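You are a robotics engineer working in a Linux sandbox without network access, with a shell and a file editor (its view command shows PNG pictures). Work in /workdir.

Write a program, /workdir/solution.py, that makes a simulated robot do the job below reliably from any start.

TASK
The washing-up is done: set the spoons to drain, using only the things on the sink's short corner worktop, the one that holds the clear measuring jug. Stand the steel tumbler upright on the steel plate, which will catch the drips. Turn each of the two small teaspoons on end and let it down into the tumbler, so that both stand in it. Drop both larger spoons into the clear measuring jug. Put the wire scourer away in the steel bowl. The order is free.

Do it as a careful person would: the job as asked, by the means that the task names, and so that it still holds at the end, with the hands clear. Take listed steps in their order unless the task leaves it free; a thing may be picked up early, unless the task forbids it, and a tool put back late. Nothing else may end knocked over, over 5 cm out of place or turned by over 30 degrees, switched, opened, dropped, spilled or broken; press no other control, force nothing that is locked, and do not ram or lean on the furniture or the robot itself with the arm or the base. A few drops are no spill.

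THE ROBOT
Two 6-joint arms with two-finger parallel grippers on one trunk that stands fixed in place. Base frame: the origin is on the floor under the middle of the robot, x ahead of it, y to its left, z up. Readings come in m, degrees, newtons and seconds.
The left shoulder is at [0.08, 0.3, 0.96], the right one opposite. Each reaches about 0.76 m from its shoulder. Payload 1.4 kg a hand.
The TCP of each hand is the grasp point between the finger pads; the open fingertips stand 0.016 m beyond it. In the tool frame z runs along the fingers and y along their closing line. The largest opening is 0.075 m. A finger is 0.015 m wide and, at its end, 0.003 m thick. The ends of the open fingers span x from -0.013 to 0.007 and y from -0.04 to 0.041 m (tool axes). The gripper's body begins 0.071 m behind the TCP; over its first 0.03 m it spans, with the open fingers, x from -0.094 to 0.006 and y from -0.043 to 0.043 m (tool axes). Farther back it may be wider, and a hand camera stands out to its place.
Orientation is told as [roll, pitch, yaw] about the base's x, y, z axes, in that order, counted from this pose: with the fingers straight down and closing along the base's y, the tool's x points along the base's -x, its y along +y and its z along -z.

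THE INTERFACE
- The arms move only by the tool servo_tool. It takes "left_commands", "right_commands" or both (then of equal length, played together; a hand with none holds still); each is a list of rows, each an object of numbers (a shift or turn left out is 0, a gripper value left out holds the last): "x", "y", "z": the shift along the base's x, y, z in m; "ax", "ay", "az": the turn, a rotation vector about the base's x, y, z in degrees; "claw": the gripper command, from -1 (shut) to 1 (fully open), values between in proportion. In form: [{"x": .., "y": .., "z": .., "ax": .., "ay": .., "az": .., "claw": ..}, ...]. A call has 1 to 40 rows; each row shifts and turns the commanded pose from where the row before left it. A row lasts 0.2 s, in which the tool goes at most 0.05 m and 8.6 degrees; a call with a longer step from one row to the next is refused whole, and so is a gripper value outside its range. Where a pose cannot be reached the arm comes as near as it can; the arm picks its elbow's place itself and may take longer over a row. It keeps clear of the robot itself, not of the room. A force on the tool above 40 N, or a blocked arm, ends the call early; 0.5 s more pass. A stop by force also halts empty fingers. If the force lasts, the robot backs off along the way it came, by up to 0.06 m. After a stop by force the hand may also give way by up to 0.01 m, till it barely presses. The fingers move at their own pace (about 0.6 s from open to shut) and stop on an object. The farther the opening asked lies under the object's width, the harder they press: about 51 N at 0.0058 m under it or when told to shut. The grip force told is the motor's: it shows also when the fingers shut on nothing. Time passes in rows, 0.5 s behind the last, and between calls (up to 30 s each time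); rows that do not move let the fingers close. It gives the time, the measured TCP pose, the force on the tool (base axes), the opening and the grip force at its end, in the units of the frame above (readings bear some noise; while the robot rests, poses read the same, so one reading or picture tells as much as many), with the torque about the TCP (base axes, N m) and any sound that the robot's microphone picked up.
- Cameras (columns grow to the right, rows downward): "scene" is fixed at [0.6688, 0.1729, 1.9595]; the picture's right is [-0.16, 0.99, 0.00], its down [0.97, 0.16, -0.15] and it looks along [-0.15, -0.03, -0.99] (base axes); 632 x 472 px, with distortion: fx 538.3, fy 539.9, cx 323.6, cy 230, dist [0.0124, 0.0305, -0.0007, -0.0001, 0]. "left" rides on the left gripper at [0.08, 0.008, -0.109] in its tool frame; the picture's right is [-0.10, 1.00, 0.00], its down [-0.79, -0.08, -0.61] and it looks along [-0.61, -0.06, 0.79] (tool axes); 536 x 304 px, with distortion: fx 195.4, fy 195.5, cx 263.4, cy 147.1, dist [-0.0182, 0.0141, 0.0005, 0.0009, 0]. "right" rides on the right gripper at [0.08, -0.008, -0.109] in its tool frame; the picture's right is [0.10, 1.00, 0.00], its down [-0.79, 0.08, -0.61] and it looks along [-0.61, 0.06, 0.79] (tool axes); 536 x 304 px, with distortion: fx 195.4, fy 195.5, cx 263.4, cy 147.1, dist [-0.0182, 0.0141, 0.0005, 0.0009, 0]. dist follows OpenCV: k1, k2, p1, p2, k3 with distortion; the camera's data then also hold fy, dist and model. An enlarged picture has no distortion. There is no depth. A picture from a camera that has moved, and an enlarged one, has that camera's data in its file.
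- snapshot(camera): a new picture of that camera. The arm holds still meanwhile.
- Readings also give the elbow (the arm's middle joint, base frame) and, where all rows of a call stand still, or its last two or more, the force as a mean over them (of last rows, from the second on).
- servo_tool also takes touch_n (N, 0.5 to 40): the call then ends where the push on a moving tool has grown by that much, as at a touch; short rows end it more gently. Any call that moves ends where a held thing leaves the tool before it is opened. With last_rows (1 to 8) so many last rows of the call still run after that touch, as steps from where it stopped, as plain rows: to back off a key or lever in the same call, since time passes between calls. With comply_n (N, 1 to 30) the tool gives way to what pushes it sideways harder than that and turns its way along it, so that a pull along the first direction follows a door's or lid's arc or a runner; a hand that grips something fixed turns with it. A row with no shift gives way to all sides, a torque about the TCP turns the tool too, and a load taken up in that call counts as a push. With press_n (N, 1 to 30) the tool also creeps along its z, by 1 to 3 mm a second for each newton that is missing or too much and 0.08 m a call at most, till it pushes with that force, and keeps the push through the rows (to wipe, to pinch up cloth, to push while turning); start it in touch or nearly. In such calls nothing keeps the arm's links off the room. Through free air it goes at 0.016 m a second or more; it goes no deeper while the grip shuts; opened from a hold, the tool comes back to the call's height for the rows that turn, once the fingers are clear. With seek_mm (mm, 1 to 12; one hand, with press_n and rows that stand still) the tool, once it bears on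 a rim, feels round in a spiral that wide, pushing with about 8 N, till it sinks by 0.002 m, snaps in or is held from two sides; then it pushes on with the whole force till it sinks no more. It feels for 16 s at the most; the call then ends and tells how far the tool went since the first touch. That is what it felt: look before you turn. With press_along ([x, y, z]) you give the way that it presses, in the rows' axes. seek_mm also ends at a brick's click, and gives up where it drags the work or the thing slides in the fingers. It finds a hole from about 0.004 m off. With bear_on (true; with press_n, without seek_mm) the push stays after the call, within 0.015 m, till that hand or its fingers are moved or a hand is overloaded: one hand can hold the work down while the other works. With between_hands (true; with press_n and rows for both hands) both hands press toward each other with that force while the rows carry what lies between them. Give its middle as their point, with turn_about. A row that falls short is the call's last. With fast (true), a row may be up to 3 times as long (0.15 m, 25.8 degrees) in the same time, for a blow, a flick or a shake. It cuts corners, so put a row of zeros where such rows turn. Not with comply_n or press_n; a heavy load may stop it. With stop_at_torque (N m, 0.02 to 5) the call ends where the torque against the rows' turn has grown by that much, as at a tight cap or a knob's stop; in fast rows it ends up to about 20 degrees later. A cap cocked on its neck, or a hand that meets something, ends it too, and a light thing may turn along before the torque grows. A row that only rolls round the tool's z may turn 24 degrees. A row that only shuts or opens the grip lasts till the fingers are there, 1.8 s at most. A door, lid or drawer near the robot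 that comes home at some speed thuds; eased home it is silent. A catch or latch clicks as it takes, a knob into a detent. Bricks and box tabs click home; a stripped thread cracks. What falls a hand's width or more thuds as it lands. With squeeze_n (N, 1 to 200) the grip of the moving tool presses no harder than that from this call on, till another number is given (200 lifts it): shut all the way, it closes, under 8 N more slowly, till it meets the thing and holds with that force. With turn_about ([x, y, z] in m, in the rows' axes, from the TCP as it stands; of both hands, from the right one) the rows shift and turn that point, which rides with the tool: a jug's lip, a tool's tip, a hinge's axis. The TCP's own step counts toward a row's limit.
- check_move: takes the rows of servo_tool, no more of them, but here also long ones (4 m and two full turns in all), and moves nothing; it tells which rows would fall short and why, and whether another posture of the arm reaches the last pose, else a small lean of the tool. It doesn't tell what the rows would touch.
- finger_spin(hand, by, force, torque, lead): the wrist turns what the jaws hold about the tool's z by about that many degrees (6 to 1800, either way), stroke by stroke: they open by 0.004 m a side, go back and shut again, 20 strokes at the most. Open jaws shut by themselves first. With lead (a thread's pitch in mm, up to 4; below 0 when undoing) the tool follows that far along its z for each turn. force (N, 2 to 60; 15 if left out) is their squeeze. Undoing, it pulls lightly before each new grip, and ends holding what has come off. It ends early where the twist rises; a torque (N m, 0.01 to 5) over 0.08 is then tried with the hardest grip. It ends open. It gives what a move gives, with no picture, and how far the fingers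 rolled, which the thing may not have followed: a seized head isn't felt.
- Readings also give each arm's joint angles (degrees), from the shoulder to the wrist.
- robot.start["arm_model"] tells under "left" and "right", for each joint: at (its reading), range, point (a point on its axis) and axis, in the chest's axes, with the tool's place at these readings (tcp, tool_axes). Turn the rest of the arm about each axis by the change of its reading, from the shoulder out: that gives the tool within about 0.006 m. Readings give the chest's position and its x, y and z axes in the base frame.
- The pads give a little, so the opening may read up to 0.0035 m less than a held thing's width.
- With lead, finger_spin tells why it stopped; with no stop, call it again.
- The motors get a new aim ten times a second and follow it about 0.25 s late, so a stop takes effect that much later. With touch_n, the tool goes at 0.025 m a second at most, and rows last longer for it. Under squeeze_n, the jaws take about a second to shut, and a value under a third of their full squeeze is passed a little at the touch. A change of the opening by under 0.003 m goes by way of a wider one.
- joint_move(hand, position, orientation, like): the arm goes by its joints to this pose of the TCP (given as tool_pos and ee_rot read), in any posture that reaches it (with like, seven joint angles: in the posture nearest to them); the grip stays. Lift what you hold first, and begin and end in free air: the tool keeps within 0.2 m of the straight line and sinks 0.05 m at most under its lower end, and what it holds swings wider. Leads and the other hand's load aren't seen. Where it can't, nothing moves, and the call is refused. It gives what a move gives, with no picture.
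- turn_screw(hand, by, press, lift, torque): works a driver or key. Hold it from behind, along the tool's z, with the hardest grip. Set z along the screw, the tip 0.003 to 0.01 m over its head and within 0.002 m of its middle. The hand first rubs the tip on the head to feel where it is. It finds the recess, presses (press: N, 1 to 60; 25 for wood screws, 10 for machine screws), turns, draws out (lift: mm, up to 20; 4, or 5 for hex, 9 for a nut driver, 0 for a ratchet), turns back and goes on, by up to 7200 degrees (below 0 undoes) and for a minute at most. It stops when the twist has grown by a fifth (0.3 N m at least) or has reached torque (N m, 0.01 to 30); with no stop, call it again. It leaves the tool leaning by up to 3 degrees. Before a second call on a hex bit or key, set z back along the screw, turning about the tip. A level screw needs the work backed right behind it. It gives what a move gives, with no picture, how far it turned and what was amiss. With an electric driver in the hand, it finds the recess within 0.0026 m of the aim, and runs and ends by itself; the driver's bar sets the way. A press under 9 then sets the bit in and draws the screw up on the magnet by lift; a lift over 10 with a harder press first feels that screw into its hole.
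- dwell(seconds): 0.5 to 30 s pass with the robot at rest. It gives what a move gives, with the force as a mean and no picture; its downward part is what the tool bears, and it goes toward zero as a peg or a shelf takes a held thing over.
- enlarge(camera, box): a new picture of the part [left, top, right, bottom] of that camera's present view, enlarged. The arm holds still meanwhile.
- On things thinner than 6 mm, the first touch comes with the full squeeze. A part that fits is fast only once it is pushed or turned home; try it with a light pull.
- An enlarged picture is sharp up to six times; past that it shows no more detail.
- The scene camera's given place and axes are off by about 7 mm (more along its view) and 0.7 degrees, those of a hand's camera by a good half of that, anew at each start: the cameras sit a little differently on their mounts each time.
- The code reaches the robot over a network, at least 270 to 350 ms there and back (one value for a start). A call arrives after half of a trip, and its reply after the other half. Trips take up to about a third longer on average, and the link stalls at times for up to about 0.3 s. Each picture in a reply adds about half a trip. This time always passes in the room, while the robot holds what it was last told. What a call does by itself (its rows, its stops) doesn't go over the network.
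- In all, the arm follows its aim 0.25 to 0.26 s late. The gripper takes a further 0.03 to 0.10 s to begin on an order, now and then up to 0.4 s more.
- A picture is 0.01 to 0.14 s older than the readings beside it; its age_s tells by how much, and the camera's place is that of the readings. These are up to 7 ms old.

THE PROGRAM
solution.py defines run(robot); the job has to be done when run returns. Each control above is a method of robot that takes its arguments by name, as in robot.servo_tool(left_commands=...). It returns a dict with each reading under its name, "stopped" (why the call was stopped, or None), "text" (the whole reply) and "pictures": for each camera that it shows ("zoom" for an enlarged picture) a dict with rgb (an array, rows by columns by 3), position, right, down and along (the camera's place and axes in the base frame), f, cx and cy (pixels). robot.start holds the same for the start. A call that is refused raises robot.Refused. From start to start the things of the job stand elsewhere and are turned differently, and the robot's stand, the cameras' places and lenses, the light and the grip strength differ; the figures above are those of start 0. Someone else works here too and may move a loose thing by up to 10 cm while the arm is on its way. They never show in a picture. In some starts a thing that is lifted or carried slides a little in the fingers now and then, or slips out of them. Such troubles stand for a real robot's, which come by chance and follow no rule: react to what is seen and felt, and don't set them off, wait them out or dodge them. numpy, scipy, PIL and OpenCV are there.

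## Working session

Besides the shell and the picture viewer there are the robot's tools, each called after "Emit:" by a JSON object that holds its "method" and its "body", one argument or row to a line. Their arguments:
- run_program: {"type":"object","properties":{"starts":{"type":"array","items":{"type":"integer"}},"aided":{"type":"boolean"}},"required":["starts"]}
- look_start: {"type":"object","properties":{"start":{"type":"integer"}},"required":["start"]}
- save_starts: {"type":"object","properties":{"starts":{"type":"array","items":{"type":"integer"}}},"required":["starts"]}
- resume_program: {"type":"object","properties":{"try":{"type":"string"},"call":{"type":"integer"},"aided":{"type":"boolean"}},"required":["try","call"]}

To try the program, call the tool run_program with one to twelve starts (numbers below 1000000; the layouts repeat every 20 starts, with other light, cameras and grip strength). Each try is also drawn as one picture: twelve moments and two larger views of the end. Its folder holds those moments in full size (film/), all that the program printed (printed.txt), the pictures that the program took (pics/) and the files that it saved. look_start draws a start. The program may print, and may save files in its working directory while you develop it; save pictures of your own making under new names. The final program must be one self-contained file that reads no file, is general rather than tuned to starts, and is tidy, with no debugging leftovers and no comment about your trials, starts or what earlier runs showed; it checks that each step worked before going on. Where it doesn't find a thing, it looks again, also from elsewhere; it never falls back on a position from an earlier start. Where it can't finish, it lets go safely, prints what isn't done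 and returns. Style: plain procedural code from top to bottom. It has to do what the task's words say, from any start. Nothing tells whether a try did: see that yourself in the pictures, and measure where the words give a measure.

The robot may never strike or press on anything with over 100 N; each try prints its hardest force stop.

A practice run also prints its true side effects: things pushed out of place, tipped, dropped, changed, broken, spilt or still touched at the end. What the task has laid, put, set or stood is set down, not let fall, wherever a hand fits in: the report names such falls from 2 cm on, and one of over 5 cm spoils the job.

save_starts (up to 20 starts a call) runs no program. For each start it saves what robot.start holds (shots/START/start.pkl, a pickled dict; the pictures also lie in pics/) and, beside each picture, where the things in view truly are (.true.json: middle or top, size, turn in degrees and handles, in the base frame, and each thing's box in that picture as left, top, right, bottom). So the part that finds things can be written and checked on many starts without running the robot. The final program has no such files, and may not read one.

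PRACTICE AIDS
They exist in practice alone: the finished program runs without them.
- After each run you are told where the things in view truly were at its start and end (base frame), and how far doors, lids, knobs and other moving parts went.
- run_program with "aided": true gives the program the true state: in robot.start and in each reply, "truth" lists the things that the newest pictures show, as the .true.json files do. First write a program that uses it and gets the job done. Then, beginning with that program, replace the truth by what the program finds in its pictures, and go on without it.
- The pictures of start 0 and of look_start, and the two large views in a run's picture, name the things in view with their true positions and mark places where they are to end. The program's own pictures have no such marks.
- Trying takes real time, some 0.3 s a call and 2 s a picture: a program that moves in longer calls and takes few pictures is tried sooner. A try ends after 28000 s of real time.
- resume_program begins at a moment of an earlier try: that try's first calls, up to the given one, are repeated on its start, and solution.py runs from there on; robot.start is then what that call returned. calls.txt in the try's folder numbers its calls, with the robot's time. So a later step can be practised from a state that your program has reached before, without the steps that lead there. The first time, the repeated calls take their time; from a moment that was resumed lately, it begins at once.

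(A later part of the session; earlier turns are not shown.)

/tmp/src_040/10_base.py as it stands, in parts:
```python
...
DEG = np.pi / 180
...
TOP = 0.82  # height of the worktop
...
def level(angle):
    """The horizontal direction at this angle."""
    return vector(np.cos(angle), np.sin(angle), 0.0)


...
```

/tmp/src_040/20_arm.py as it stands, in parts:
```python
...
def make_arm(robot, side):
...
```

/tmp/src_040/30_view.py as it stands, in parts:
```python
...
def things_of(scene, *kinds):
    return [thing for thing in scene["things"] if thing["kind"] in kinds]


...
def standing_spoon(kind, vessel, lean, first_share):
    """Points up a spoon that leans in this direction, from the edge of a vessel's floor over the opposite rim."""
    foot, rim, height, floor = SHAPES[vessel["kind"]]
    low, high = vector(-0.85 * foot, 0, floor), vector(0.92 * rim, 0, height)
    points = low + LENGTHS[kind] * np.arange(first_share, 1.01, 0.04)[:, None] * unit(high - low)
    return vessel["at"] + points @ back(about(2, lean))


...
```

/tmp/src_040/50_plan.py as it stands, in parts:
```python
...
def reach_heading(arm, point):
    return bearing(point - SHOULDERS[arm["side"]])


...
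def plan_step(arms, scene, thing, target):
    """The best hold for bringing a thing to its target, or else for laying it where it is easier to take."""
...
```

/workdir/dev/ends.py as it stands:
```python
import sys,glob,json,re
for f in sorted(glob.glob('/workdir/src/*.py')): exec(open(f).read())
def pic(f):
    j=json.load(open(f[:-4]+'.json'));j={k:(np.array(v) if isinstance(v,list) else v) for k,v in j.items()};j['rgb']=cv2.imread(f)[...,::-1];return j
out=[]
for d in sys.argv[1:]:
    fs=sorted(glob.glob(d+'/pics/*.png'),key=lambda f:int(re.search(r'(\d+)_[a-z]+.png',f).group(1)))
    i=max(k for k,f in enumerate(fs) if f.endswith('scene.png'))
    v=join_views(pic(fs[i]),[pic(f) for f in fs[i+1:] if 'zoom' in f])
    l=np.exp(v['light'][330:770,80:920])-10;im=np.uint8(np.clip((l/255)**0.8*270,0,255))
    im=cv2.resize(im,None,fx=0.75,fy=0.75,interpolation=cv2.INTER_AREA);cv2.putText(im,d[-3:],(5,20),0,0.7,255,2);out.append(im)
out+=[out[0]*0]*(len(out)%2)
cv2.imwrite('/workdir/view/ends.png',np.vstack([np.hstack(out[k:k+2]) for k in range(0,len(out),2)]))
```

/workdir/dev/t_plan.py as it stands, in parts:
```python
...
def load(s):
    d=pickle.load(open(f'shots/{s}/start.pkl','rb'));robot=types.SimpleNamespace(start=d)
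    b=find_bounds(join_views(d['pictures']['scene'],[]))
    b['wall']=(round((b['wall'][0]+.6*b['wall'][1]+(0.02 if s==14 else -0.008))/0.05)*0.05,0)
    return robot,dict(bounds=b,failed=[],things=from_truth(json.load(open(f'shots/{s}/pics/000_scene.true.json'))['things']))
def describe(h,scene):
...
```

Emit:
{"method": "run_program", "body": {
  "starts": [188,190,191,192,193,194,195,196,197,198,199]
}}

```text
start 188: the program ran to its end; ended at 623 s after 293 calls; force stops 0; side effects: none; picture: runs/040_start188/film.png
truly, at the start (base frame, m): steel tumbler middle [0.363, 0.417, 0.866], turned 83.0 degrees; steel dinner plate middle [0.803, 0.389, 0.83], turned -40.0 degrees; teaspoon middle [0.503, 0.349, 0.827], turned 47.0 degrees; tumbler top [0.363, 0.417, 0.824], turned 83.0 degrees; teaspoon middle [0.45, 0.23, 0.827], turned 0.0 degrees; spoon middle [0.478, 0.18, 0.829], turned 0.0 degrees; measuring jug middle [0.705, 0.14, 0.892], turned 0.0 degrees; spoon middle [0.395, 0.071, 0.829], turned 169.0 degrees; steel scourer middle [0.389, -0.092, 0.837], turned -170.0 degrees; used steel bowl middle [0.709, -0.004, 0.845], turned -175.0 degrees; sink unit cupboard door middle [0.374, 0.218, 0.47], turned to 0.0 degrees (shut 0.0, open 94.0)
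truly, at the end (base frame, m): steel tumbler middle [0.763, 0.381, 0.87], turned 42.0 degrees; steel dinner plate middle [0.803, 0.389, 0.83], turned -40.0 degrees; teaspoon middle [0.782, 0.387, 0.895], turned 4.0 degrees; tumbler top [0.763, 0.381, 0.828], turned 42.0 degrees; teaspoon middle [0.772, 0.375, 0.89], turned -1.0 degrees; spoon middle [0.69, 0.131, 0.905], turned -24.0 degrees; measuring jug middle [0.704, 0.14, 0.892], turned 0.0 degrees; spoon middle [0.702, 0.136, 0.905], turned 162.0 degrees; steel scourer middle [0.718, 0.001, 0.841], turned -173.0 degrees; used steel bowl middle [0.709, -0.004, 0.845], turned -175.0 degrees
truly, parts that move: sink unit cupboard door turns from 0 (shut) to 94 (open) degrees: 0 at the start, 0 to 0 on the way, 0 at the end; tap spout turns from 0 (shut) to 60 (open) degrees: 0 at the start, 0 to 0 on the way, 0 at the end
put: the left arm stopped: stopped in row 1 (left hand): the held thing left the tool; the commanded pose is now the measured one
The job is done.

start 190: the program ran to its end; ended at 621 s after 322 calls; force stops 0; side effects: none; picture: runs/040_start190/film.png
truly, at the start (base frame, m): steel tumbler middle [0.383, 0.415, 0.866], turned 131.0 degrees; steel dinner plate middle [0.723, 0.389, 0.83], turned 66.0 degrees; teaspoon middle [0.498, 0.314, 0.827], turned 179.0 degrees; tumbler top [0.383, 0.415, 0.824], turned 131.0 degrees; teaspoon middle [0.45, 0.23, 0.827], turned 0.0 degrees; spoon middle [0.453, 0.152, 0.829], turned -7.0 degrees; measuring jug middle [0.773, 0.137, 0.892], turned -94.0 degrees; spoon middle [0.423, 0.039, 0.829], turned -178.0 degrees; steel scourer middle [0.367, -0.081, 0.837], turned 149.0 degrees; used steel bowl middle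 [0.654, -0.085, 0.845], turned -173.0 degrees; sink unit cupboard door middle [0.374, 0.218, 0.47], turned to 0.0 degrees (shut 0.0, open 94.0)
truly, at the end (base frame, m): steel tumbler middle [0.724, 0.388, 0.87], turned 120.0 degrees; steel dinner plate middle [0.723, 0.389, 0.83], turned 66.0 degrees; teaspoon middle [0.734, 0.391, 0.891], turned -173.0 degrees; teaspoon middle [0.744, 0.387, 0.895], turned 19.0 degrees; spoon middle [0.766, 0.163, 0.902], turned 176.0 degrees; measuring jug middle [0.773, 0.137, 0.892], turned -94.0 degrees; spoon middle [0.782, 0.149, 0.904], turned 172.0 degrees; steel scourer middle [0.666, -0.081, 0.844], turned 131.0 degrees; used steel bowl middle [0.654, -0.085, 0.845], turned -173.0 degrees
truly, parts that move: sink unit cupboard door turns from 0 (shut) to 94 (open) degrees: 0 at the start, 0 to 0 on the way, 0 at the end; tap spout turns from 0 (shut) to 60 (open) degrees: 0 at the start, 0 to 0 on the way, 0 at the end; tap lever turns from 0 (shut) to 40 (open) degrees: 0 at the start, 0 to 0 on the way, 0 at the end
The job is done.

start 191: the program ran to its end; ended at 558 s after 262 calls; force stops 0; side effects: none; picture: runs/040_start191/film.png
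truly, at the start (base frame, m): steel tumbler middle [0.506, 0.458, 0.866], turned -57.0 degrees; steel dinner plate middle [0.735, 0.412, 0.83], turned 20.0 degrees; teaspoon middle [0.45, 0.36, 0.827], turned 0.0 degrees; tumbler top [0.506, 0.458, 0.824], turned -57.0 degrees; teaspoon middle [0.469, 0.297, 0.827], turned 11.0 degrees; spoon middle [0.458, 0.196, 0.829], turned 159.0 degrees; measuring jug middle [0.699, 0.19, 0.892], turned 5.0 degrees; spoon middle [0.4, 0.076, 0.829], turned -179.0 degrees; steel scourer middle [0.477, -0.043, 0.837], turned -47.0 degrees; used steel bowl middle [0.696, 0.0, 0.845], turned -41.0 degrees; sink unit cupboard door middle [0.374, 0.268, 0.47], turned to 0.0 degrees (shut 0.0, open 94.0)
truly, at the end (base frame, m): steel tumbler middle [0.74, 0.412, 0.87], turned -67.0 degrees; steel dinner plate middle [0.735, 0.412, 0.83], turned 20.0 degrees; teaspoon middle [0.752, 0.413, 0.891], turned 1.0 degrees; tumbler top [0.74, 0.412, 0.828], turned -67.0 degrees; teaspoon middle [0.745, 0.412, 0.892], turned 3.0 degrees; spoon middle [0.69, 0.185, 0.904], turned 169.0 degrees; measuring jug middle [0.699, 0.19, 0.892], turned 5.0 degrees; spoon middle [0.698, 0.185, 0.906], turned 170.0 degrees; steel scourer middle [0.7, -0.006, 0.841], turned -37.0 degrees; used steel bowl middle [0.695, -0.001, 0.845], turned -42.0 degrees
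truly, parts that move: sink unit cupboard door turns from 0 (shut) to 94 (open) degrees: 0 at the start, 0 to 0 on the way, 0 at the end; tap spout turns from 0 (shut) to 60 (open) degrees: 0 at the start, 0 to 0 on the way, 0 at the end
take: the teaspoon no longer shows where it was
The job is done.

start 192: the program ran to its end; ended at 541 s after 275 calls; force stops 0; side effects: none; picture: runs/040_start192/film.png
truly, at the start (base frame, m): steel tumbler middle [0.493, 0.417, 0.866], turned -177.0 degrees; steel dinner plate middle [0.682, 0.424, 0.83], turned -82.0 degrees; teaspoon middle [0.425, 0.34, 0.827], turned -172.0 degrees; tumbler top [0.493, 0.417, 0.824], turned -177.0 degrees; teaspoon middle [0.4, 0.28, 0.827], turned 0.0 degrees; spoon middle [0.428, 0.23, 0.829], turned 0.0 degrees; measuring jug middle [0.773, 0.178, 0.892], turned -160.0 degrees; spoon middle [0.375, 0.092, 0.829], turned 138.0 degrees; steel scourer middle [0.432, -0.035, 0.837], turned -90.0 degrees; used steel bowl middle [0.586, 0.122, 0.845], turned -92.0 degrees; plug middle [0.819, -0.207, 0.836], turned -90.0 degrees
truly, at the end (base frame, m): steel tumbler middle [0.684, 0.423, 0.87], turned 179.0 degrees; steel dinner plate middle [0.682, 0.424, 0.83], turned -82.0 degrees; teaspoon middle [0.69, 0.424, 0.892], turned -173.0 degrees; teaspoon middle [0.699, 0.423, 0.892], turned 4.0 degrees; spoon middle [0.79, 0.18, 0.905], turned -35.0 degrees; measuring jug middle [0.773, 0.178, 0.892], turned -160.0 degrees; spoon middle [0.801, 0.181, 0.905], turned 173.0 degrees; steel scourer middle [0.592, 0.12, 0.841], turned -67.0 degrees; used steel bowl middle [0.586, 0.122, 0.845], turned -92.0 degrees
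The job is done.

start 193: the program ran to its end; ended at 536 s after 265 calls; force stops 0; side effects: none; picture: runs/040_start193/film.png
truly, at the start (base frame, m): steel tumbler middle [0.478, 0.547, 0.866], turned -46.0 degrees; steel dinner plate middle [0.657, 0.544, 0.83], turned 88.0 degrees; teaspoon middle [0.325, 0.565, 0.827], turned -163.0 degrees; tumbler top [0.478, 0.547, 0.824], turned -46.0 degrees; teaspoon middle [0.376, 0.376, 0.827], turned -13.0 degrees; spoon middle [0.501, 0.296, 0.829], turned 170.0 degrees; measuring jug middle [0.781, 0.28, 0.892], turned -34.0 degrees; spoon middle [0.361, 0.164, 0.829], turned 165.0 degrees; steel scourer middle [0.418, 0.04, 0.837], turned -94.0 degrees; used steel bowl middle [0.566, 0.15, 0.845], turned -63.0 degrees; tap spout middle [0.747, -0.26, 1.092], turned to 0.0 degrees (shut 0.0, open 60.0)
truly, at the end (base frame, m): steel tumbler middle [0.659, 0.546, 0.87], turned -54.0 degrees; steel dinner plate middle [0.657, 0.544, 0.83], turned 88.0 degrees; teaspoon middle [0.668, 0.552, 0.891], turned -156.0 degrees; tumbler top [0.659, 0.546, 0.828], turned -54.0 degrees; teaspoon middle [0.677, 0.557, 0.894], turned 23.0 degrees; spoon middle [0.793, 0.288, 0.91], turned -179.0 degrees; measuring jug middle [0.781, 0.28, 0.892], turned -34.0 degrees; spoon middle [0.778, 0.287, 0.904], turned 165.0 degrees; steel scourer middle [0.562, 0.152, 0.841], turned -74.0 degrees; used steel bowl middle [0.566, 0.15, 0.845], turned -63.0 degrees
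truly, parts that move: tap spout turns from 0 (shut) to 60 (open) degrees: 0 at the start, 0 to 0 on the way, 0 at the end
The job is done.

start 194: the program ran to its end; ended at 576 s after 299 calls; force stops 0; side effects: none; picture: runs/040_start194/film.png
truly, at the start (base frame, m): steel tumbler middle [0.396, 0.511, 0.866], turned 48.0 degrees; steel dinner plate middle [0.786, 0.432, 0.83], turned 69.0 degrees; teaspoon middle [0.357, 0.382, 0.827], turned -157.0 degrees; tumbler top [0.396, 0.511, 0.824], turned 48.0 degrees; teaspoon middle [0.376, 0.301, 0.827], turned 5.0 degrees; spoon middle [0.428, 0.23, 0.829], turned 0.0 degrees; measuring jug middle [0.693, 0.161, 0.892], turned 2.0 degrees; spoon middle [0.406, 0.157, 0.829], turned -178.0 degrees; steel scourer middle [0.446, 0.047, 0.837], turned -166.0 degrees; used steel bowl middle [0.621, -0.008, 0.845], turned -17.0 degrees; tap spout middle [0.747, -0.36, 1.092], turned to 0.0 degrees (shut 0.0, open 60.0); sink unit cupboard door middle [0.324, 0.268, 0.47], turned to 0.0 degrees (shut 0.0, open 94.0); plug middle [0.819, -0.273, 0.836], turned -90.0 degrees
truly, at the end (base frame, m): steel tumbler middle [0.753, 0.426, 0.87], turned -33.0 degrees; steel dinner plate middle [0.786, 0.432, 0.83], turned 69.0 degrees; teaspoon middle [0.77, 0.433, 0.893], turned -173.0 degrees; teaspoon middle [0.761, 0.424, 0.89], turned -6.0 degrees; spoon middle [0.691, 0.174, 0.907], turned -29.0 degrees; measuring jug middle [0.693, 0.161, 0.892], turned 2.0 degrees; spoon middle [0.692, 0.15, 0.907], turned 167.0 degrees; steel scourer middle [0.63, -0.013, 0.841], turned -164.0 degrees; used steel bowl middle [0.621, -0.008, 0.845], turned -17.0 degrees
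truly, parts that move: tap spout turns from 0 (shut) to 60 (open) degrees: 0 at the start, 0 to 0 on the way, 0 at the end; sink unit cupboard door turns from 0 (shut) to 94 (open) degrees: 0 at the start, 0 to 0 on the way, 0 at the end
take: the spoon no longer shows where it was
take: the tumbler no longer shows where it was
The job is done.

start 195: the program ran to its end; ended at 581 s after 308 calls; force stops 0; side effects: none; picture: runs/040_start195/film.png
truly, at the start (base frame, m): steel tumbler middle [0.405, 0.538, 0.866], turned 126.0 degrees; steel dinner plate middle [0.734, 0.476, 0.83], turned 100.0 degrees; teaspoon middle [0.259, 0.475, 0.827], turned -61.0 degrees; tumbler top [0.405, 0.538, 0.824], turned 126.0 degrees; teaspoon middle [0.35, 0.33, 0.827], turned 0.0 degrees; spoon middle [0.378, 0.28, 0.829], turned 0.0 degrees; measuring jug middle [0.58, 0.251, 0.892], turned -171.0 degrees; spoon middle [0.32, 0.162, 0.829], turned 12.0 degrees; steel scourer middle [0.335, 0.032, 0.837], turned 27.0 degrees; used steel bowl middle [0.549, 0.074, 0.845], turned -115.0 degrees; tap spout middle [0.697, -0.31, 1.092], turned to 0.0 degrees (shut 0.0, open 60.0); plug middle [0.769, -0.165, 0.836], turned -90.0 degrees
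truly, at the end (base frame, m): steel tumbler middle [0.731, 0.475, 0.87], turned 95.0 degrees; steel dinner plate middle [0.734, 0.476, 0.83], turned 101.0 degrees; teaspoon middle [0.748, 0.482, 0.895], turned 8.0 degrees; tumbler top [0.731, 0.475, 0.828], turned 95.0 degrees; teaspoon middle [0.738, 0.473, 0.891], turned 22.0 degrees; spoon middle [0.601, 0.255, 0.904], turned -21.0 degrees; measuring jug middle [0.581, 0.25, 0.892], turned -170.0 degrees; spoon middle [0.603, 0.255, 0.902], turned 10.0 degrees; steel scourer middle [0.547, 0.077, 0.841], turned 49.0 degrees; used steel bowl middle [0.549, 0.074, 0.845], turned -115.0 degrees
truly, parts that move: tap spout turns from 0 (shut) to 60 (open) degrees: 0 at the start, 0 to 0 on the way, 0 at the end
take: the teaspoon no longer shows where it was
The job is done.

start 196: the program ran to its end; ended at 597 s after 294 calls; force stops 0; side effects: none; picture: runs/040_start196/film.png
truly, at the start (base frame, m): steel tumbler middle [0.472, 0.446, 0.866], turned 0.0 degrees; steel dinner plate middle [0.669, 0.375, 0.83], turned -95.0 degrees; teaspoon middle [0.39, 0.352, 0.827], turned -85.0 degrees; tumbler top [0.472, 0.446, 0.824], turned 0.0 degrees; teaspoon middle [0.45, 0.23, 0.827], turned 0.0 degrees; spoon middle [0.466, 0.159, 0.829], turned -13.0 degrees; measuring jug middle [0.706, 0.107, 0.892], turned -147.0 degrees; spoon middle [0.434, 0.063, 0.829], turned -3.0 degrees; steel scourer middle [0.517, -0.036, 0.837], turned 72.0 degrees; used steel bowl middle [0.692, -0.081, 0.845], turned 171.0 degrees; sink unit cupboard door middle [0.374, 0.218, 0.47], turned to 0.0 degrees (shut 0.0, open 94.0)
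truly, at the end (base frame, m): steel tumbler middle [0.67, 0.377, 0.87], turned -42.0 degrees; steel dinner plate middle [0.669, 0.375, 0.83], turned -95.0 degrees; teaspoon middle [0.688, 0.381, 0.895], turned -1.0 degrees; tumbler top [0.67, 0.377, 0.828], turned -42.0 degrees; teaspoon middle [0.677, 0.378, 0.891], turned 6.0 degrees; spoon middle [0.723, 0.116, 0.904], turned -13.0 degrees; measuring jug middle [0.706, 0.107, 0.892], turned -147.0 degrees; spoon middle [0.728, 0.127, 0.907], turned -28.0 degrees; steel scourer middle [0.701, -0.077, 0.841], turned 61.0 degrees; used steel bowl middle [0.692, -0.081, 0.845], turned 171.0 degrees
truly, parts that move: sink unit cupboard door turns from 0 (shut) to 94 (open) degrees: 0 at the start, 0 to 0 on the way, 0 at the end
The job is done.

start 197: the program ran to its end; ended at 785 s after 399 calls; force stops 0; side effects: none; picture: runs/040_start197/film.png
truly, at the start (base frame, m): steel tumbler middle [0.505, 0.391, 0.866], turned -177.0 degrees; steel dinner plate middle [0.784, 0.38, 0.83], turned 151.0 degrees; teaspoon middle [0.4, 0.416, 0.827], turned -118.0 degrees; tumbler top [0.505, 0.391, 0.824], turned -177.0 degrees; teaspoon middle [0.472, 0.248, 0.827], turned -177.0 degrees; spoon middle [0.478, 0.18, 0.829], turned 0.0 degrees; measuring jug middle [0.768, 0.123, 0.892], turned -178.0 degrees; spoon middle [0.416, 0.096, 0.829], turned -169.0 degrees; steel scourer middle [0.491, -0.053, 0.837], turned 117.0 degrees; used steel bowl middle [0.634, -0.062, 0.845], turned -6.0 degrees; sink unit cupboard door middle [0.374, 0.218, 0.47], turned to 0.0 degrees (shut 0.0, open 94.0)
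truly, at the end (base frame, m): steel tumbler middle [0.763, 0.375, 0.87], turned 145.0 degrees; steel dinner plate middle [0.784, 0.38, 0.83], turned 151.0 degrees; teaspoon middle [0.774, 0.372, 0.89], turned -175.0 degrees; tumbler top [0.763, 0.375, 0.828], turned 145.0 degrees; teaspoon middle [0.779, 0.378, 0.891], turned -180.0 degrees; spoon middle [0.771, 0.124, 0.902], turned 129.0 degrees; measuring jug middle [0.769, 0.122, 0.892], turned -178.0 degrees; spoon middle [0.793, 0.123, 0.903], turned 156.0 degrees; steel scourer middle [0.643, -0.057, 0.841], turned 111.0 degrees; used steel bowl middle [0.634, -0.062, 0.845], turned -6.0 degrees
truly, parts that move: sink unit cupboard door turns from 0 (shut) to 94 (open) degrees: 0 at the start, 0 to 0 on the way, 0 at the end; tap spout turns from 0 (shut) to 60 (open) degrees: 0 at the start, 0 to 0 on the way, 0 at the end
take: the teaspoon no longer shows where it was
put: the tumbler no longer shows where it was
The job is done.

start 198: the program ran to its end; ended at 688 s after 353 calls; force stops 0; side effects: none; picture: runs/040_start198/film.png
truly, at the start (base frame, m): steel tumbler middle [0.491, 0.43, 0.866], turned -171.0 degrees; steel dinner plate middle [0.721, 0.387, 0.83], turned -145.0 degrees; teaspoon middle [0.462, 0.314, 0.827], turned -159.0 degrees; tumbler top [0.491, 0.43, 0.824], turned -171.0 degrees; teaspoon middle [0.45, 0.23, 0.827], turned 0.0 degrees; spoon middle [0.478, 0.18, 0.829], turned 0.0 degrees; measuring jug middle [0.805, 0.123, 0.892], turned -111.0 degrees; spoon middle [0.42, 0.004, 0.829], turned 1.0 degrees; steel scourer middle [0.445, -0.088, 0.837], turned 56.0 degrees; used steel bowl middle [0.617, -0.05, 0.845], turned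 -116.0 degrees; sink unit cupboard door middle [0.374, 0.218, 0.47], turned to 0.0 degrees (shut 0.0, open 94.0)
truly, at the end (base frame, m): steel tumbler middle [0.714, 0.386, 0.87], turned 170.0 degrees; steel dinner plate middle [0.721, 0.387, 0.83], turned -145.0 degrees; teaspoon middle [0.731, 0.387, 0.892], turned -169.0 degrees; teaspoon middle [0.721, 0.385, 0.891], turned 10.0 degrees; spoon middle [0.439, 0.271, 0.829], turned 0.0 degrees; measuring jug middle [0.805, 0.123, 0.892], turned -111.0 degrees; spoon middle [0.774, 0.145, 0.915], turned 170.0 degrees; steel scourer middle [0.624, -0.045, 0.841], turned 48.0 degrees; used steel bowl middle [0.617, -0.05, 0.845], turned -116.0 degrees
truly, parts that move: sink unit cupboard door turns from 0 (shut) to 94 (open) degrees: 0 at the start, 0 to 0 on the way, 0 at the end; tap spout turns from 0 (shut) to 60 (open) degrees: 0 at the start, 0 to 0 on the way, 0 at the end
take: the fingers did not close on the scourer as meant
take: the scourer no longer shows where it was
withdraw: the left arm stopped: a row fell short
put: the load can't be put down as it is held
Not done: the spoon has not been brought to the jug.

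start 199: the program ran to its end; ended at 620 s after 305 calls; force stops 0; side effects: none; picture: runs/040_start199/film.png
truly, at the start (base frame, m): steel tumbler middle [0.502, 0.507, 0.866], turned 87.0 degrees; steel dinner plate middle [0.737, 0.373, 0.83], turned 87.0 degrees; teaspoon middle [0.485, 0.405, 0.827], turned 166.0 degrees; tumbler top [0.502, 0.507, 0.824], turned 87.0 degrees; teaspoon middle [0.435, 0.286, 0.827], turned 6.0 degrees; spoon middle [0.478, 0.23, 0.829], turned 0.0 degrees; measuring jug middle [0.705, 0.19, 0.892], turned 0.0 degrees; spoon middle [0.487, 0.151, 0.829], turned 175.0 degrees; steel scourer middle [0.51, 0.049, 0.837], turned -99.0 degrees; used steel bowl middle [0.718, 0.025, 0.845], turned 61.0 degrees; sink unit cupboard door middle [0.374, 0.268, 0.47], turned to 0.0 degrees (shut 0.0, open 94.0)
truly, at the end (base frame, m): steel tumbler middle [0.742, 0.374, 0.87], turned 10.0 degrees; steel dinner plate middle [0.737, 0.373, 0.83], turned 87.0 degrees; teaspoon middle [0.75, 0.386, 0.891], turned -161.0 degrees; tumbler top [0.742, 0.374, 0.828], turned 10.0 degrees; teaspoon middle [0.752, 0.372, 0.89], turned 11.0 degrees; spoon middle [0.697, 0.19, 0.905], turned -47.0 degrees; measuring jug middle [0.705, 0.19, 0.892], turned 0.0 degrees; spoon middle [0.714, 0.183, 0.91], turned 163.0 degrees; steel scourer middle [0.733, 0.022, 0.845], turned -66.0 degrees; used steel bowl middle [0.718, 0.026, 0.845], turned 63.0 degrees
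truly, parts that move: sink unit cupboard door turns from 0 (shut) to 94 (open) degrees: 0 at the start, 0 to 0 on the way, 0 at the end
take: the teaspoon no longer shows where it was
take: the scourer no longer shows where it was
The job is done.
```

View /workdir/runs/040_start198/film.png

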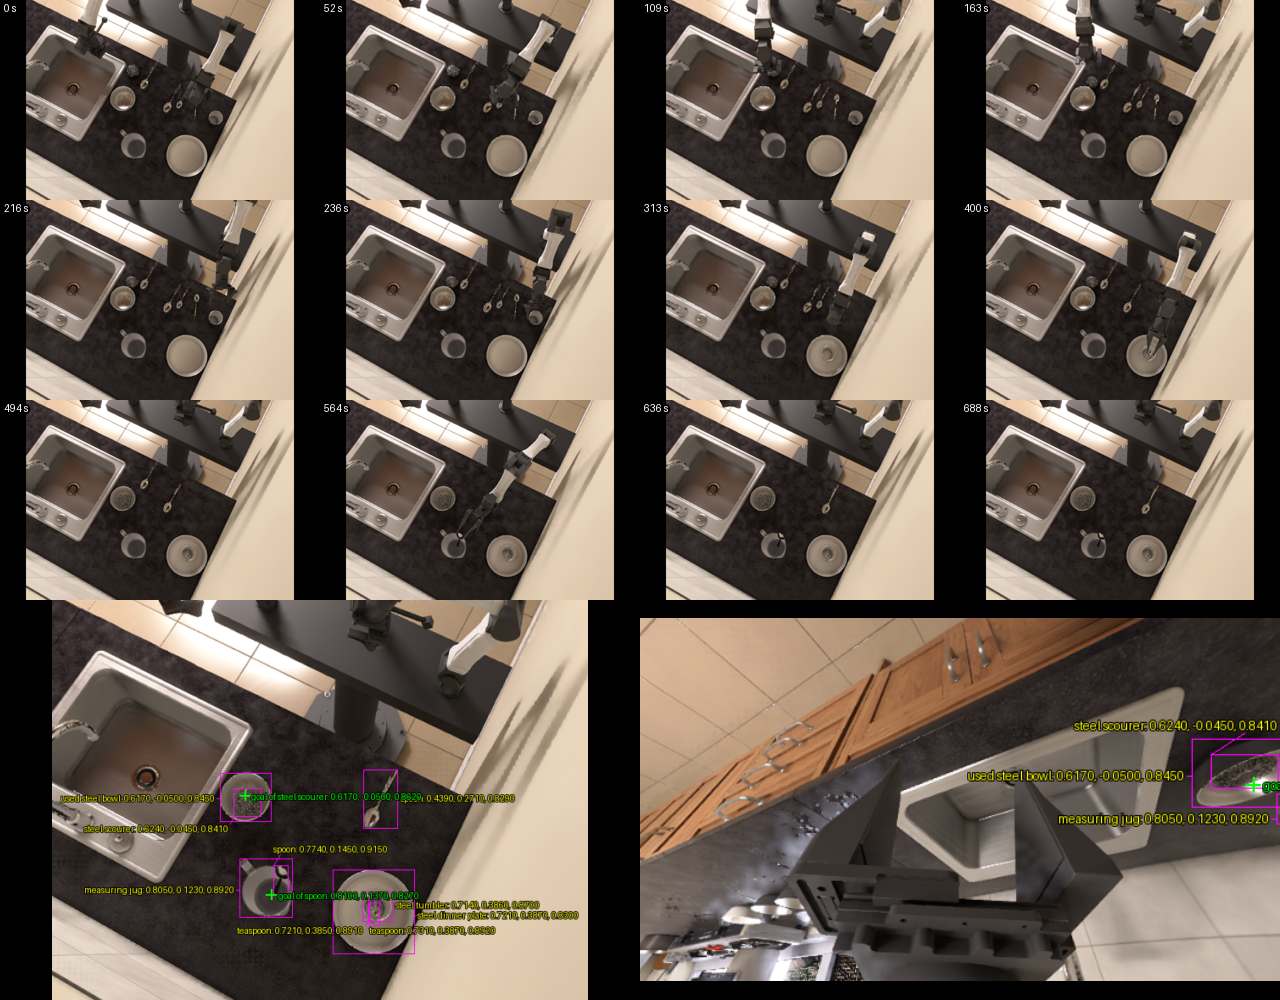

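```bash
cd /workdir; cat dev/build.py; ls dev; cat dev/t_plan.py; cat dev/brief.sh; cat /tmp/j.py
```

```text
import sys,glob
parts=[open(f).read().strip('\n') for f in sorted(glob.glob('/workdir/src/*.py'))]
for f in sys.argv[1:]: parts.append(open(f'/workdir/dev/{f}.py').read())
open('/workdir/solution.py','w').write('\n\n\n'.join(parts)+'\n')
brief.sh
build.py
cal.pkl
data
data.py
e1.py
e2.py
e3.py
e4.py
e5.py
e6.py
e7.py
e8.py
ends.py
finals.py
kin.py
kin2.py
lag.py
loc.py
lying
mkdata.py
mkly.py
mont.py
mv.py
mv2.py
peek.py
peek2.py
picview.py
replay.py
show.py
t_139.py
t_17.py
t_all.py
t_arm.py
t_cal.py
t_det.py
t_fit.py
t_h2.py
t_hand.py
t_jug.py
t_lean.py
t_lean2.py
t_low.py
t_ly.py
t_ly2.py
t_ly3.py
t_ly4.py
t_match.py
t_mos.py
t_moved.py
t_plan.py
t_pres.py
t_s12.py
t_s2.py
t_sco.py
t_shape.py
t_sp.py
t_sp2.py
t_st.py
t_tp.py
t_tum.py
t_ves.py
tipbrief.sh
tl.py
wrap.py
x_sync.py
import sys,pickle,glob,json,time,types; sys.path.insert(0,'dev')
for f in sorted(glob.glob('src/*.py')): exec(open(f).read())
np.set_printoptions(precision=3,suppress=True,linewidth=160)
def from_truth(tr):
    th=[]
    for u in tr:
        k=u['name'].split()[-1]
        if 'centre' in u and (k in SHAPES or k in LENGTHS):
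            p=np.array(u['centre'][:2])-(0.0155*level(u['yaw']*DEG)[:2] if k=='jug' else 0)
            th.append(dict(kind=k,at=np.r_[p,TOP],yaw=u['yaw']*DEG,score=1))
    return th
def load(s):
    d=pickle.load(open(f'shots/{s}/start.pkl','rb'));robot=types.SimpleNamespace(start=d)
    b=find_bounds(join_views(d['pictures']['scene'],[]))
    b['wall']=(round((b['wall'][0]+.6*b['wall'][1]+(0.02 if s==14 else -0.008))/0.05)*0.05,0)
    return robot,dict(bounds=b,failed=[],things=from_truth(json.load(open(f'shots/{s}/pics/000_scene.true.json'))['things']))
def describe(h,scene):
    if h is None: return 'NONE'
    t=h['thing'];s=f"{t['kind'][:3]} {h['arm']['side'][0]} c{h['cost']:.1f}/{h['total']:.1f} b{h['pitch']/DEG:.0f}"
    if t['kind'] in LENGTHS: s+=f" e{h['end']} l{norm(lower_end(h))*100:.0f} g{np.arcsin(h['grasp'][1][2,1])/DEG:.0f}"
    if h['target'] is None: return s+' RELAY'
    P,c=plan_release(h,apart_from(scene,t),h['target']);tg=h['target'];p,R=zip(*P)
    e=p[-1]+R[-1]@lower_end(h)-tg['at'];hd=reach_heading(h['arm'],tg['at']);s+=f" o{e@level(hd)*1e3:.0f},{e@level(hd+np.pi/2)*1e3:.0f} L{(-np.arcsin(R[-1][2,2])-h['pitch'])/DEG:.0f}"
    fall=(p[-1]+h['load']@R[-1].T)[:,2].min()-tg['at'][2]-SHAPES[tg['kind']][3]
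    el=[joints_for(h['arm'],x)[2]/DEG for x in P];p0=-np.arcsin(R[0][2,2])/DEG
    return s+f" p{p0:.0f}>{-np.arcsin(R[-1][2,2])/DEG:.0f} f{fall*1000:.0f} E{el[0]:.0f}>{el[1]:.0f}"
import os;LEAN=float(os.environ.get('LEAN',0))*DEG
if __name__=='__main__':
  for s in map(int,sys.argv[1:]) if len(sys.argv)>1 else range(20):
    robot,scene=load(s);arms=[make_arm(robot,'left'),make_arm(robot,'right')];t0=time.time();o=[]
    for a in arms: a['errors'][3]=float(os.environ.get('SAG',2))*DEG
    get=lambda k:[t for t in scene['things'] if t['kind']==k]
    for kind,tk in (('scourer','bowl'),('tumbler','plate'),('spoon','jug'),('teaspoon','tumbler')):
        for t in get(kind):
            tg=get(tk)[0];h=plan_step(arms if kind=='scourer' else arms[:1],scene,t,tg);o.append(describe(h,scene))
            if kind=='tumbler':
                P,c=plan_release(h,apart_from(scene,t),tg);p,R=zip(*P);t['at']=p[-1]+R[-1]@lower_end(h);o[-1]+=f" s{norm(t['at']-tg['at'])*1000:.0f}"
            else:
                scene=apart_from(scene,t);tg['spoons']=kind in LENGTHS
                if tg['spoons']: tg['standing']=standing_spoon(kind,tg,reach_heading(arms[0],tg['at'])+LEAN,0. if kind=='spoon' else 0.6)
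    print(s,' | '.join(o),'%.0fs'%(time.time()-t0),flush=True)
#!/bin/bash
# compact log: presences on one line
for d in "$@"; do echo "== $d"; python3 - "$d" <<'PY'
import sys,re
line=''
for l in open(sys.argv[1]+'/out.txt'):
    w=l.split()
    if not w: continue
    if w[0]=='presence': line+=f" {w[1][:3]}:{w[2]}"+(f"/{w[4]}" if w[3]=='seen' else '')
    elif w[0]=='opening':
        if w[1]=='0': line+=f" grip {w[3]}"
    elif w[0] in('change','changes'): line+=' '+''.join(w[1:]) if w[0]=='changes' else ''
    elif w[0]=='settle':
        m=re.search(r'\[(.*?)\]',l);v=[float(x) for x in m.group(1).split()]
        if max(map(abs,v))>5.5: line+=f" E{v}"
    elif w[0] in('HOLD','SURVEY','LOOKED','PRINT','MOVED','STOP','Traceback','LOWER'):
        if w[0]=='SURVEY': l='S '+' '.join(re.sub(r'\[.*?\]',' ',l[7:l.index('{')]).split())
        if line: print('     ',line);line=''
        print(l.strip()[:200])
print(line)
PY
done
import sys,pickle,numpy as np
np.set_printoptions(precision=1,suppress=True,linewidth=200)
L=pickle.load(open(sys.argv[1]+'/log.pkl','rb'))
for a,b in zip(sys.argv[2::2],sys.argv[3::2]):
  for n in range(int(a),int(b)+1):
    name,kw,r=L[n]
    if name in('enlarge','snapshot'): continue
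    rows=kw.get('left_commands',[]);s=[sum(x.get(k,0) for x in rows) for k in 'x y z ax ay az'.split()]
    print(n,name[:5],len(rows),'cmd',np.round(np.array(s)*[1e3,1e3,1e3,1,1,1]),'pos',np.round(np.array(r['left_tool_pos'])*1e3),'q',np.delete(r['left_joint angles'],2),'F',r['left_ft_force'],'STOP' if r['stopped'] else '')
  print()
```

```bash
cd /workdir; export OMP_NUM_THREADS=1 OPENBLAS_NUM_THREADS=1; cat > dev/t_far.py <<'E'
import sys,os;sys.argv,args=sys.argv[:1],sys.argv[1:];__name__='x'
exec(open('dev/t_plan.py').read())
if os.environ.get('PATCH'): exec(open(os.environ['PATCH']).read())
robot,scene0=load(18)
for sag in map(float,args):
  for far in (0,0.015,0.03):
    for yaw in (0,180):
      o=[]
      for lean in (0,90,135,160,180,225):
        arm=make_arm(robot,'left');arm['errors'][3]=sag*DEG
        scene=dict(scene0,things=[dict(t) for t in scene0['things'] if t['kind'] in('jug','plate','bowl')])
        jug=things_of(scene,'jug')[0];hd=reach_heading(arm,jug['at']);jug['at']=jug['at']+far*level(hd)
        jug['spoons']=True;jug['standing']=standing_spoon('spoon',jug,hd+lean*DEG,0.)
        sp=dict(kind='spoon',at=np.array([0.439,0.271,TOP]),yaw=yaw*DEG);scene['things'].append(sp)
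        h=plan_step([arm],scene,sp,jug)
        o.append(f'{lean}:'+(describe(h,scene)[6:] if os.environ.get('V') else 'NONE' if not h else 'RELAY' if not h['target'] else '%.1f'%h['total']))
      print('sag',sag,'far',far,'yaw',yaw,('\n    ' if os.environ.get('V') else ' | ').join(['']+o),flush=True)
E
(python3 dev/t_far.py 0 2 > /tmp/o1 2>&1 & python3 dev/t_far.py 5 8 > /tmp/o2 2>&1; wait); cat /tmp/o1 /tmp/o2
```

```text
sag 0.0 far 0 yaw 0  | 0:3.7 | 90:3.4 | 135:3.1 | 160:4.3 | 180:3.8 | 225:3.1
sag 0.0 far 0 yaw 180  | 0:5.1 | 90:4.0 | 135:5.1 | 160:5.4 | 180:5.5 | 225:5.1
sag 0.0 far 0.015 yaw 0  | 0:4.4 | 90:4.2 | 135:4.9 | 160:5.5 | 180:4.4 | 225:4.9
sag 0.0 far 0.015 yaw 180  | 0:7.0 | 90:5.6 | 135:7.0 | 160:7.0 | 180:7.0 | 225:7.0
sag 0.0 far 0.03 yaw 0  | 0:10.6 | 90:9.0 | 135:10.3 | 160:10.6 | 180:10.4 | 225:10.3
sag 0.0 far 0.03 yaw 180  | 0:10.0 | 90:10.0 | 135:10.0 | 160:10.0 | 180:10.0 | 225:10.0
sag 2.0 far 0 yaw 0  | 0:3.7 | 90:3.5 | 135:3.1 | 160:4.3 | 180:3.8 | 225:3.1
sag 2.0 far 0 yaw 180  | 0:5.1 | 90:4.0 | 135:5.1 | 160:5.4 | 180:5.6 | 225:5.1
sag 2.0 far 0.015 yaw 0  | 0:4.4 | 90:4.2 | 135:4.9 | 160:5.5 | 180:4.4 | 225:4.9
sag 2.0 far 0.015 yaw 180  | 0:7.0 | 90:5.9 | 135:7.0 | 160:7.0 | 180:7.0 | 225:7.0
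sag 2.0 far 0.03 yaw 0  | 0:10.6 | 90:9.0 | 135:10.3 | 160:10.6 | 180:10.4 | 225:10.3
sag 2.0 far 0.03 yaw 180  | 0:10.0 | 90:10.0 | 135:10.0 | 160:10.0 | 180:10.0 | 225:10.0
sag 5.0 far 0 yaw 0  | 0:3.7 | 90:3.6 | 135:3.2 | 160:4.3 | 180:3.8 | 225:3.2
sag 5.0 far 0 yaw 180  | 0:5.6 | 90:4.3 | 135:5.6 | 160:5.9 | 180:6.0 | 225:5.6
sag 5.0 far 0.015 yaw 0  | 0:4.4 | 90:4.2 | 135:4.9 | 160:5.5 | 180:4.4 | 225:4.9
sag 5.0 far 0.015 yaw 180  | 0:7.0 | 90:5.9 | 135:7.0 | 160:7.0 | 180:7.0 | 225:7.0
sag 5.0 far 0.03 yaw 0  | 0:10.6 | 90:9.0 | 135:10.3 | 160:10.6 | 180:10.4 | 225:10.3
sag 5.0 far 0.03 yaw 180  | 0:10.0 | 90:10.0 | 135:10.0 | 160:10.0 | 180:10.0 | 225:10.0
sag 8.0 far 0 yaw 0  | 0:3.8 | 90:3.8 | 135:3.6 | 160:4.3 | 180:3.8 | 225:3.6
sag 8.0 far 0 yaw 180  | 0:6.1 | 90:4.7 | 135:6.1 | 160:6.1 | 180:6.1 | 225:6.1
sag 8.0 far 0.015 yaw 0  | 0:4.4 | 90:4.2 | 135:4.9 | 160:5.5 | 180:4.4 | 225:4.9
sag 8.0 far 0.015 yaw 180  | 0:7.2 | 90:5.9 | 135:7.2 | 160:7.2 | 180:7.2 | 225:7.2
sag 8.0 far 0.03 yaw 0  | 0:10.6 | 90:9.0 | 135:10.3 | 160:10.6 | 180:10.4 | 225:10.3
sag 8.0 far 0.03 yaw 180  | 0:10.0 | 90:10.0 | 135:10.0 | 160:10.0 | 180:10.0 | 225:10.0
```

```bash
cd /workdir; export OMP_NUM_THREADS=1 OPENBLAS_NUM_THREADS=1; python3 dev/ends.py runs/040_start198 runs/040_start197 2>/dev/null; tail -75 runs/040_start198/calls.txt | awk '{printf "%s:%s:%s ", $1,$2,substr($4,1,3)}'; ls runs/040_start198/pics | grep png | tail -45 | tr '\n' ' '
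```

```text
279:561.8:ser 280:563.2:ser 281:563.5:sna 282:564.0:enl 283:566.8:ser 284:569.1:ser 285:570.7:ser 286:571.8:joi 287:574.0:ser 288:575.4:ser 289:582.0:ser 290:582.4:sna 291:582.9:enl 292:583.5:enl 293:584.0:enl 294:584.5:enl 295:585.0:enl 296:585.5:enl 297:599.1:ser 298:600.9:ser 299:601.2:sna 300:604.6:ser 301:605.0:sna 302:607.0:ser 303:607.3:sna 304:609.4:ser 305:609.8:sna 306:611.4:ser 307:612.4:ser 308:613.9:ser 309:615.5:ser 310:617.9:ser 311:620.0:ser 312:621.0:ser 313:622.7:ser 314:624.1:ser 315:625.5:ser 316:627.2:ser 317:629.8:ser 318:631.6:ser 319:635.9:ser 320:636.2:sna 321:636.7:enl 322:637.2:enl 323:637.7:enl 324:638.2:enl 325:638.7:enl 326:639.2:enl 327:652.9:ser 328:654.5:ser 329:654.8:sna 330:657.9:ser 331:658.2:sna 332:660.1:ser 333:661.1:ser 334:661.4:sna 335:663.5:ser 336:663.8:sna 337:665.6:ser 338:667.5:ser 339:669.9:ser 340:671.6:ser 341:672.9:ser 342:674.1:ser 343:675.7:ser 344:678.4:ser 345:680.0:ser 346:684.6:ser 347:684.9:sna 348:685.4:enl 349:685.9:enl 350:686.4:enl 351:686.9:enl 352:687.4:enl 353:687.9:enl 263_zoom.png 268_scene.png 269_zoom.png 270_zoom.png 271_zoom.png 272_zoom.png 273_zoom.png 274_zoom.png 277_left.png 279_left.png 282_left.png 286_left.png 293_scene.png 294_zoom.png 306_scene.png 307_zoom.png 315_scene.png 316_zoom.png 317_zoom.png 318_zoom.png 319_zoom.png 320_zoom.png 321_zoom.png 324_left.png 326_left.png 328_left.png 330_left.png 346_scene.png 347_zoom.png 348_zoom.png 349_zoom.png 350_zoom.png 351_zoom.png 352_zoom.png 355_left.png 357_left.png 360_left.png 362_left.png 374_scene.png 375_zoom.png 376_zoom.png 377_zoom.png 378_zoom.png 379_zoom.png 380_zoom.png 
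```

View /workdir/view/ends.png

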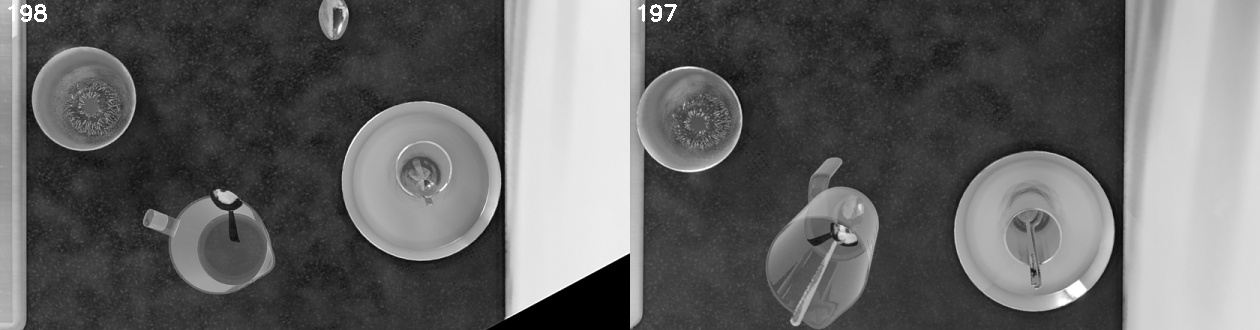

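```bash
cd /workdir; python3 dev/build.py wrap e6; cat dev/e6.py | head -80
```

```text
def _wrap(name,after=None,before=None):
    f=globals()[name]
    def g(*a,**k):
        if before: before(*a,**k)
        r=f(*a,**k)
        if after: after(r,*a,**k)
        return r
    g.__name__=name;globals()[name]=g
ST={}
def _n(): return f"n{ST['robot'].n} t{ST['robot'].last['clock']}"
def _print(*a): say('PRINT',*a,_n());_builtin_print(*a)
_builtin_print=print
def say(*a): _builtin_print(*a,file=OUT[0],flush=True)
print=_print
def _pres(r,view,thing):
    x=''
    if thing['kind'] in LENGTHS: x=f" seen {spoon_match(view,thing)[1].sum():.0f}"
    say(f"   presence {thing['kind']} {r:.2f}{x}",_n())
_wrap('presence',_pres)
_wrap('change_in',lambda r,v,e,ves: say(f"   change {ves['kind']} {r*1e6:.0f}"))
def _survey(r,robot,before,views=()):
    say('SURVEY',' '.join(f"{t['kind'][:3]}{np.round(t['at'][:2]*1000).astype(int).tolist()}{t['score']:.2f}"+'d'*bool(t.get('face_down')) for t in r['things']),r['put away'],{k:round(v/DEG) for k,v in r['leans'].items()},_n())
    if 'view' in before: say('   changes',[(t['kind'],round(1e6*_change(r['view'],before['view'],t))) for t in things_of(r,'jug','tumbler')])
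_change=lambda v,e,ves: np.sum(norm(v["edges"]-e["edges"])[covered(v,ring(ves["at"]+SHAPES[ves['kind']][2]*UP,SHAPES[ves['kind']][1]))]>0.6)*1e-6
_wrap('survey',_survey)
_wrap('look_around',lambda r,arm,scene: say('LOOKED',arm['side'],len(arm['sightings']),dg(arm['errors'][:7]),len(scene['things']),len(r['things']),_n()))
def _co(h,scene):
    ST['hold']=h
    ST['robot'].busy=h['thing']['kind']
    say('HOLD',h['thing']['kind'],h['arm']['side'],f"cost {h['cost']:.1f}/{h['total']:.1f} beta {h['pitch']/DEG:.0f} end {h['end']} lever {norm(lower_end(h)):.3f} width {h['width']:.4f}",'RELAY'*(h['target'] is None),_n())
_wrap('carry_out',None,_co)
_wrap('settle',lambda r,arm,pose,*a: say('   settle',mm((tool_pose(arm)[0]-pose[0])@pose[1]),'dz',mm(tool_pose(arm)[0][2]-pose[0][2]),'w',arm['opening'],'F',ST['robot'].last[arm['side']+'_ft_force'],_n()))
_wrap('set_opening',lambda r,arm,o: say('   opening',round(o,4),'->',arm['opening'],_n()))
def _slide(r,arm,pose,step):
    if 'low' in ST: ST['low'].append(f"{(tool_pose(arm)[0][2]-pose[0][2])*1e3:.0f}/{held_up(arm)*1e3:.0f}")
_wrap('slide_to',_slide)
def _inhand(tag):
    h=ST['hold'];k=h['thing']['kind'];tr=ST['robot'].truth;p,R=tool_pose(h['arm']);pts=p+h['load']@R.T
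    if not tr or not h['target']: return ''
    c=[u for u in tr if u['name'].split()[-1]==k and 'centre' in u];u=min(c,key=lambda u:norm(np.array(u['centre'])-p))
    tg=[u for u in tr if u['name'].split()[-1]==h['target']['kind'] and 'centre' in u]
    if not tg: return ''
    tg=tg[0];tc=np.array(tg['centre'])-(0.0155*level(tg['yaw']*DEG) if h['target']['kind']=='jug' else 0)
    mid=(pts[0]+pts[len(pts)//2-1]+pts[len(pts)//2]+pts[-1])/4 if k in LENGTHS else pts[1:].mean(0)
    d=np.array(u['centre'])-mid;d[:2]-=(tc-h['target']['at'])[:2]
    return f" {tag} off {np.round(d*1e3)} low {(u['foot_top_z'][0]-pts[:,2].min())*1e3:.0f} tilt {u['tilt']}"+(f"/{np.arcsin(abs(unit(pts[0]-pts[len(pts)//2-1])[2]))/DEG:.0f}" if k in LENGTHS else '')
def _lower0(arm,end): ST['low']=[];ST['in']=_inhand('entry')
def _lower(r,arm,end):
    p,R=tool_pose(arm);say('LOWER',' '.join(ST.pop('low')),'err',np.round((p-end[0])*1e3),f"gap {((p+ST['hold']['load']@R.T)[:,2].min()-TOP)*1e3:.0f}",ST['in'],_n())
_wrap('lower',_lower,_lower0)
_run=run
def body(robot):
    ST['robot']=robot;_run(robot)
run=wrapped(body)
```

Emit:
{"method": "run_program", "body": {
  "starts": [198],
  "aided": true
}}

```text
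start 198: the program ran to its end; ended at 659 s after 328 calls; force stops 0; side effects: none; picture: runs/041_start198/film.png
truly, at the start (base frame, m): steel tumbler middle [0.491, 0.43, 0.866], turned -171.0 degrees; steel dinner plate middle [0.721, 0.387, 0.83], turned -145.0 degrees; teaspoon middle [0.462, 0.314, 0.827], turned -159.0 degrees; tumbler top [0.491, 0.43, 0.824], turned -171.0 degrees; teaspoon middle [0.45, 0.23, 0.827], turned 0.0 degrees; spoon middle [0.478, 0.18, 0.829], turned 0.0 degrees; measuring jug middle [0.805, 0.123, 0.892], turned -111.0 degrees; spoon middle [0.42, 0.004, 0.829], turned 1.0 degrees; steel scourer middle [0.445, -0.088, 0.837], turned 56.0 degrees; used steel bowl middle [0.617, -0.05, 0.845], turned -116.0 degrees; sink unit cupboard door middle [0.374, 0.218, 0.47], turned to 0.0 degrees (shut 0.0, open 94.0)
truly, at the end (base frame, m): steel tumbler middle [0.714, 0.387, 0.87], turned 170.0 degrees; steel dinner plate middle [0.721, 0.387, 0.83], turned -145.0 degrees; teaspoon middle [0.728, 0.392, 0.891], turned -164.0 degrees; tumbler top [0.713, 0.387, 0.828], turned 170.0 degrees; teaspoon middle [0.722, 0.383, 0.89], turned 2.0 degrees; spoon middle [0.802, 0.145, 0.903], turned 159.0 degrees; measuring jug middle [0.805, 0.123, 0.892], turned -111.0 degrees; spoon middle [0.806, 0.125, 0.906], turned 169.0 degrees; steel scourer middle [0.63, -0.044, 0.845], turned 51.0 degrees; used steel bowl middle [0.617, -0.05, 0.845], turned -116.0 degrees
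truly, parts that move: sink unit cupboard door turns from 0 (shut) to 94 (open) degrees: 0 at the start, 0 to 0 on the way, 0 at the end; tap spout turns from 0 (shut) to 60 (open) degrees: 0 at the start, 0 to 0 on the way, 0 at the end
The job is done.
```

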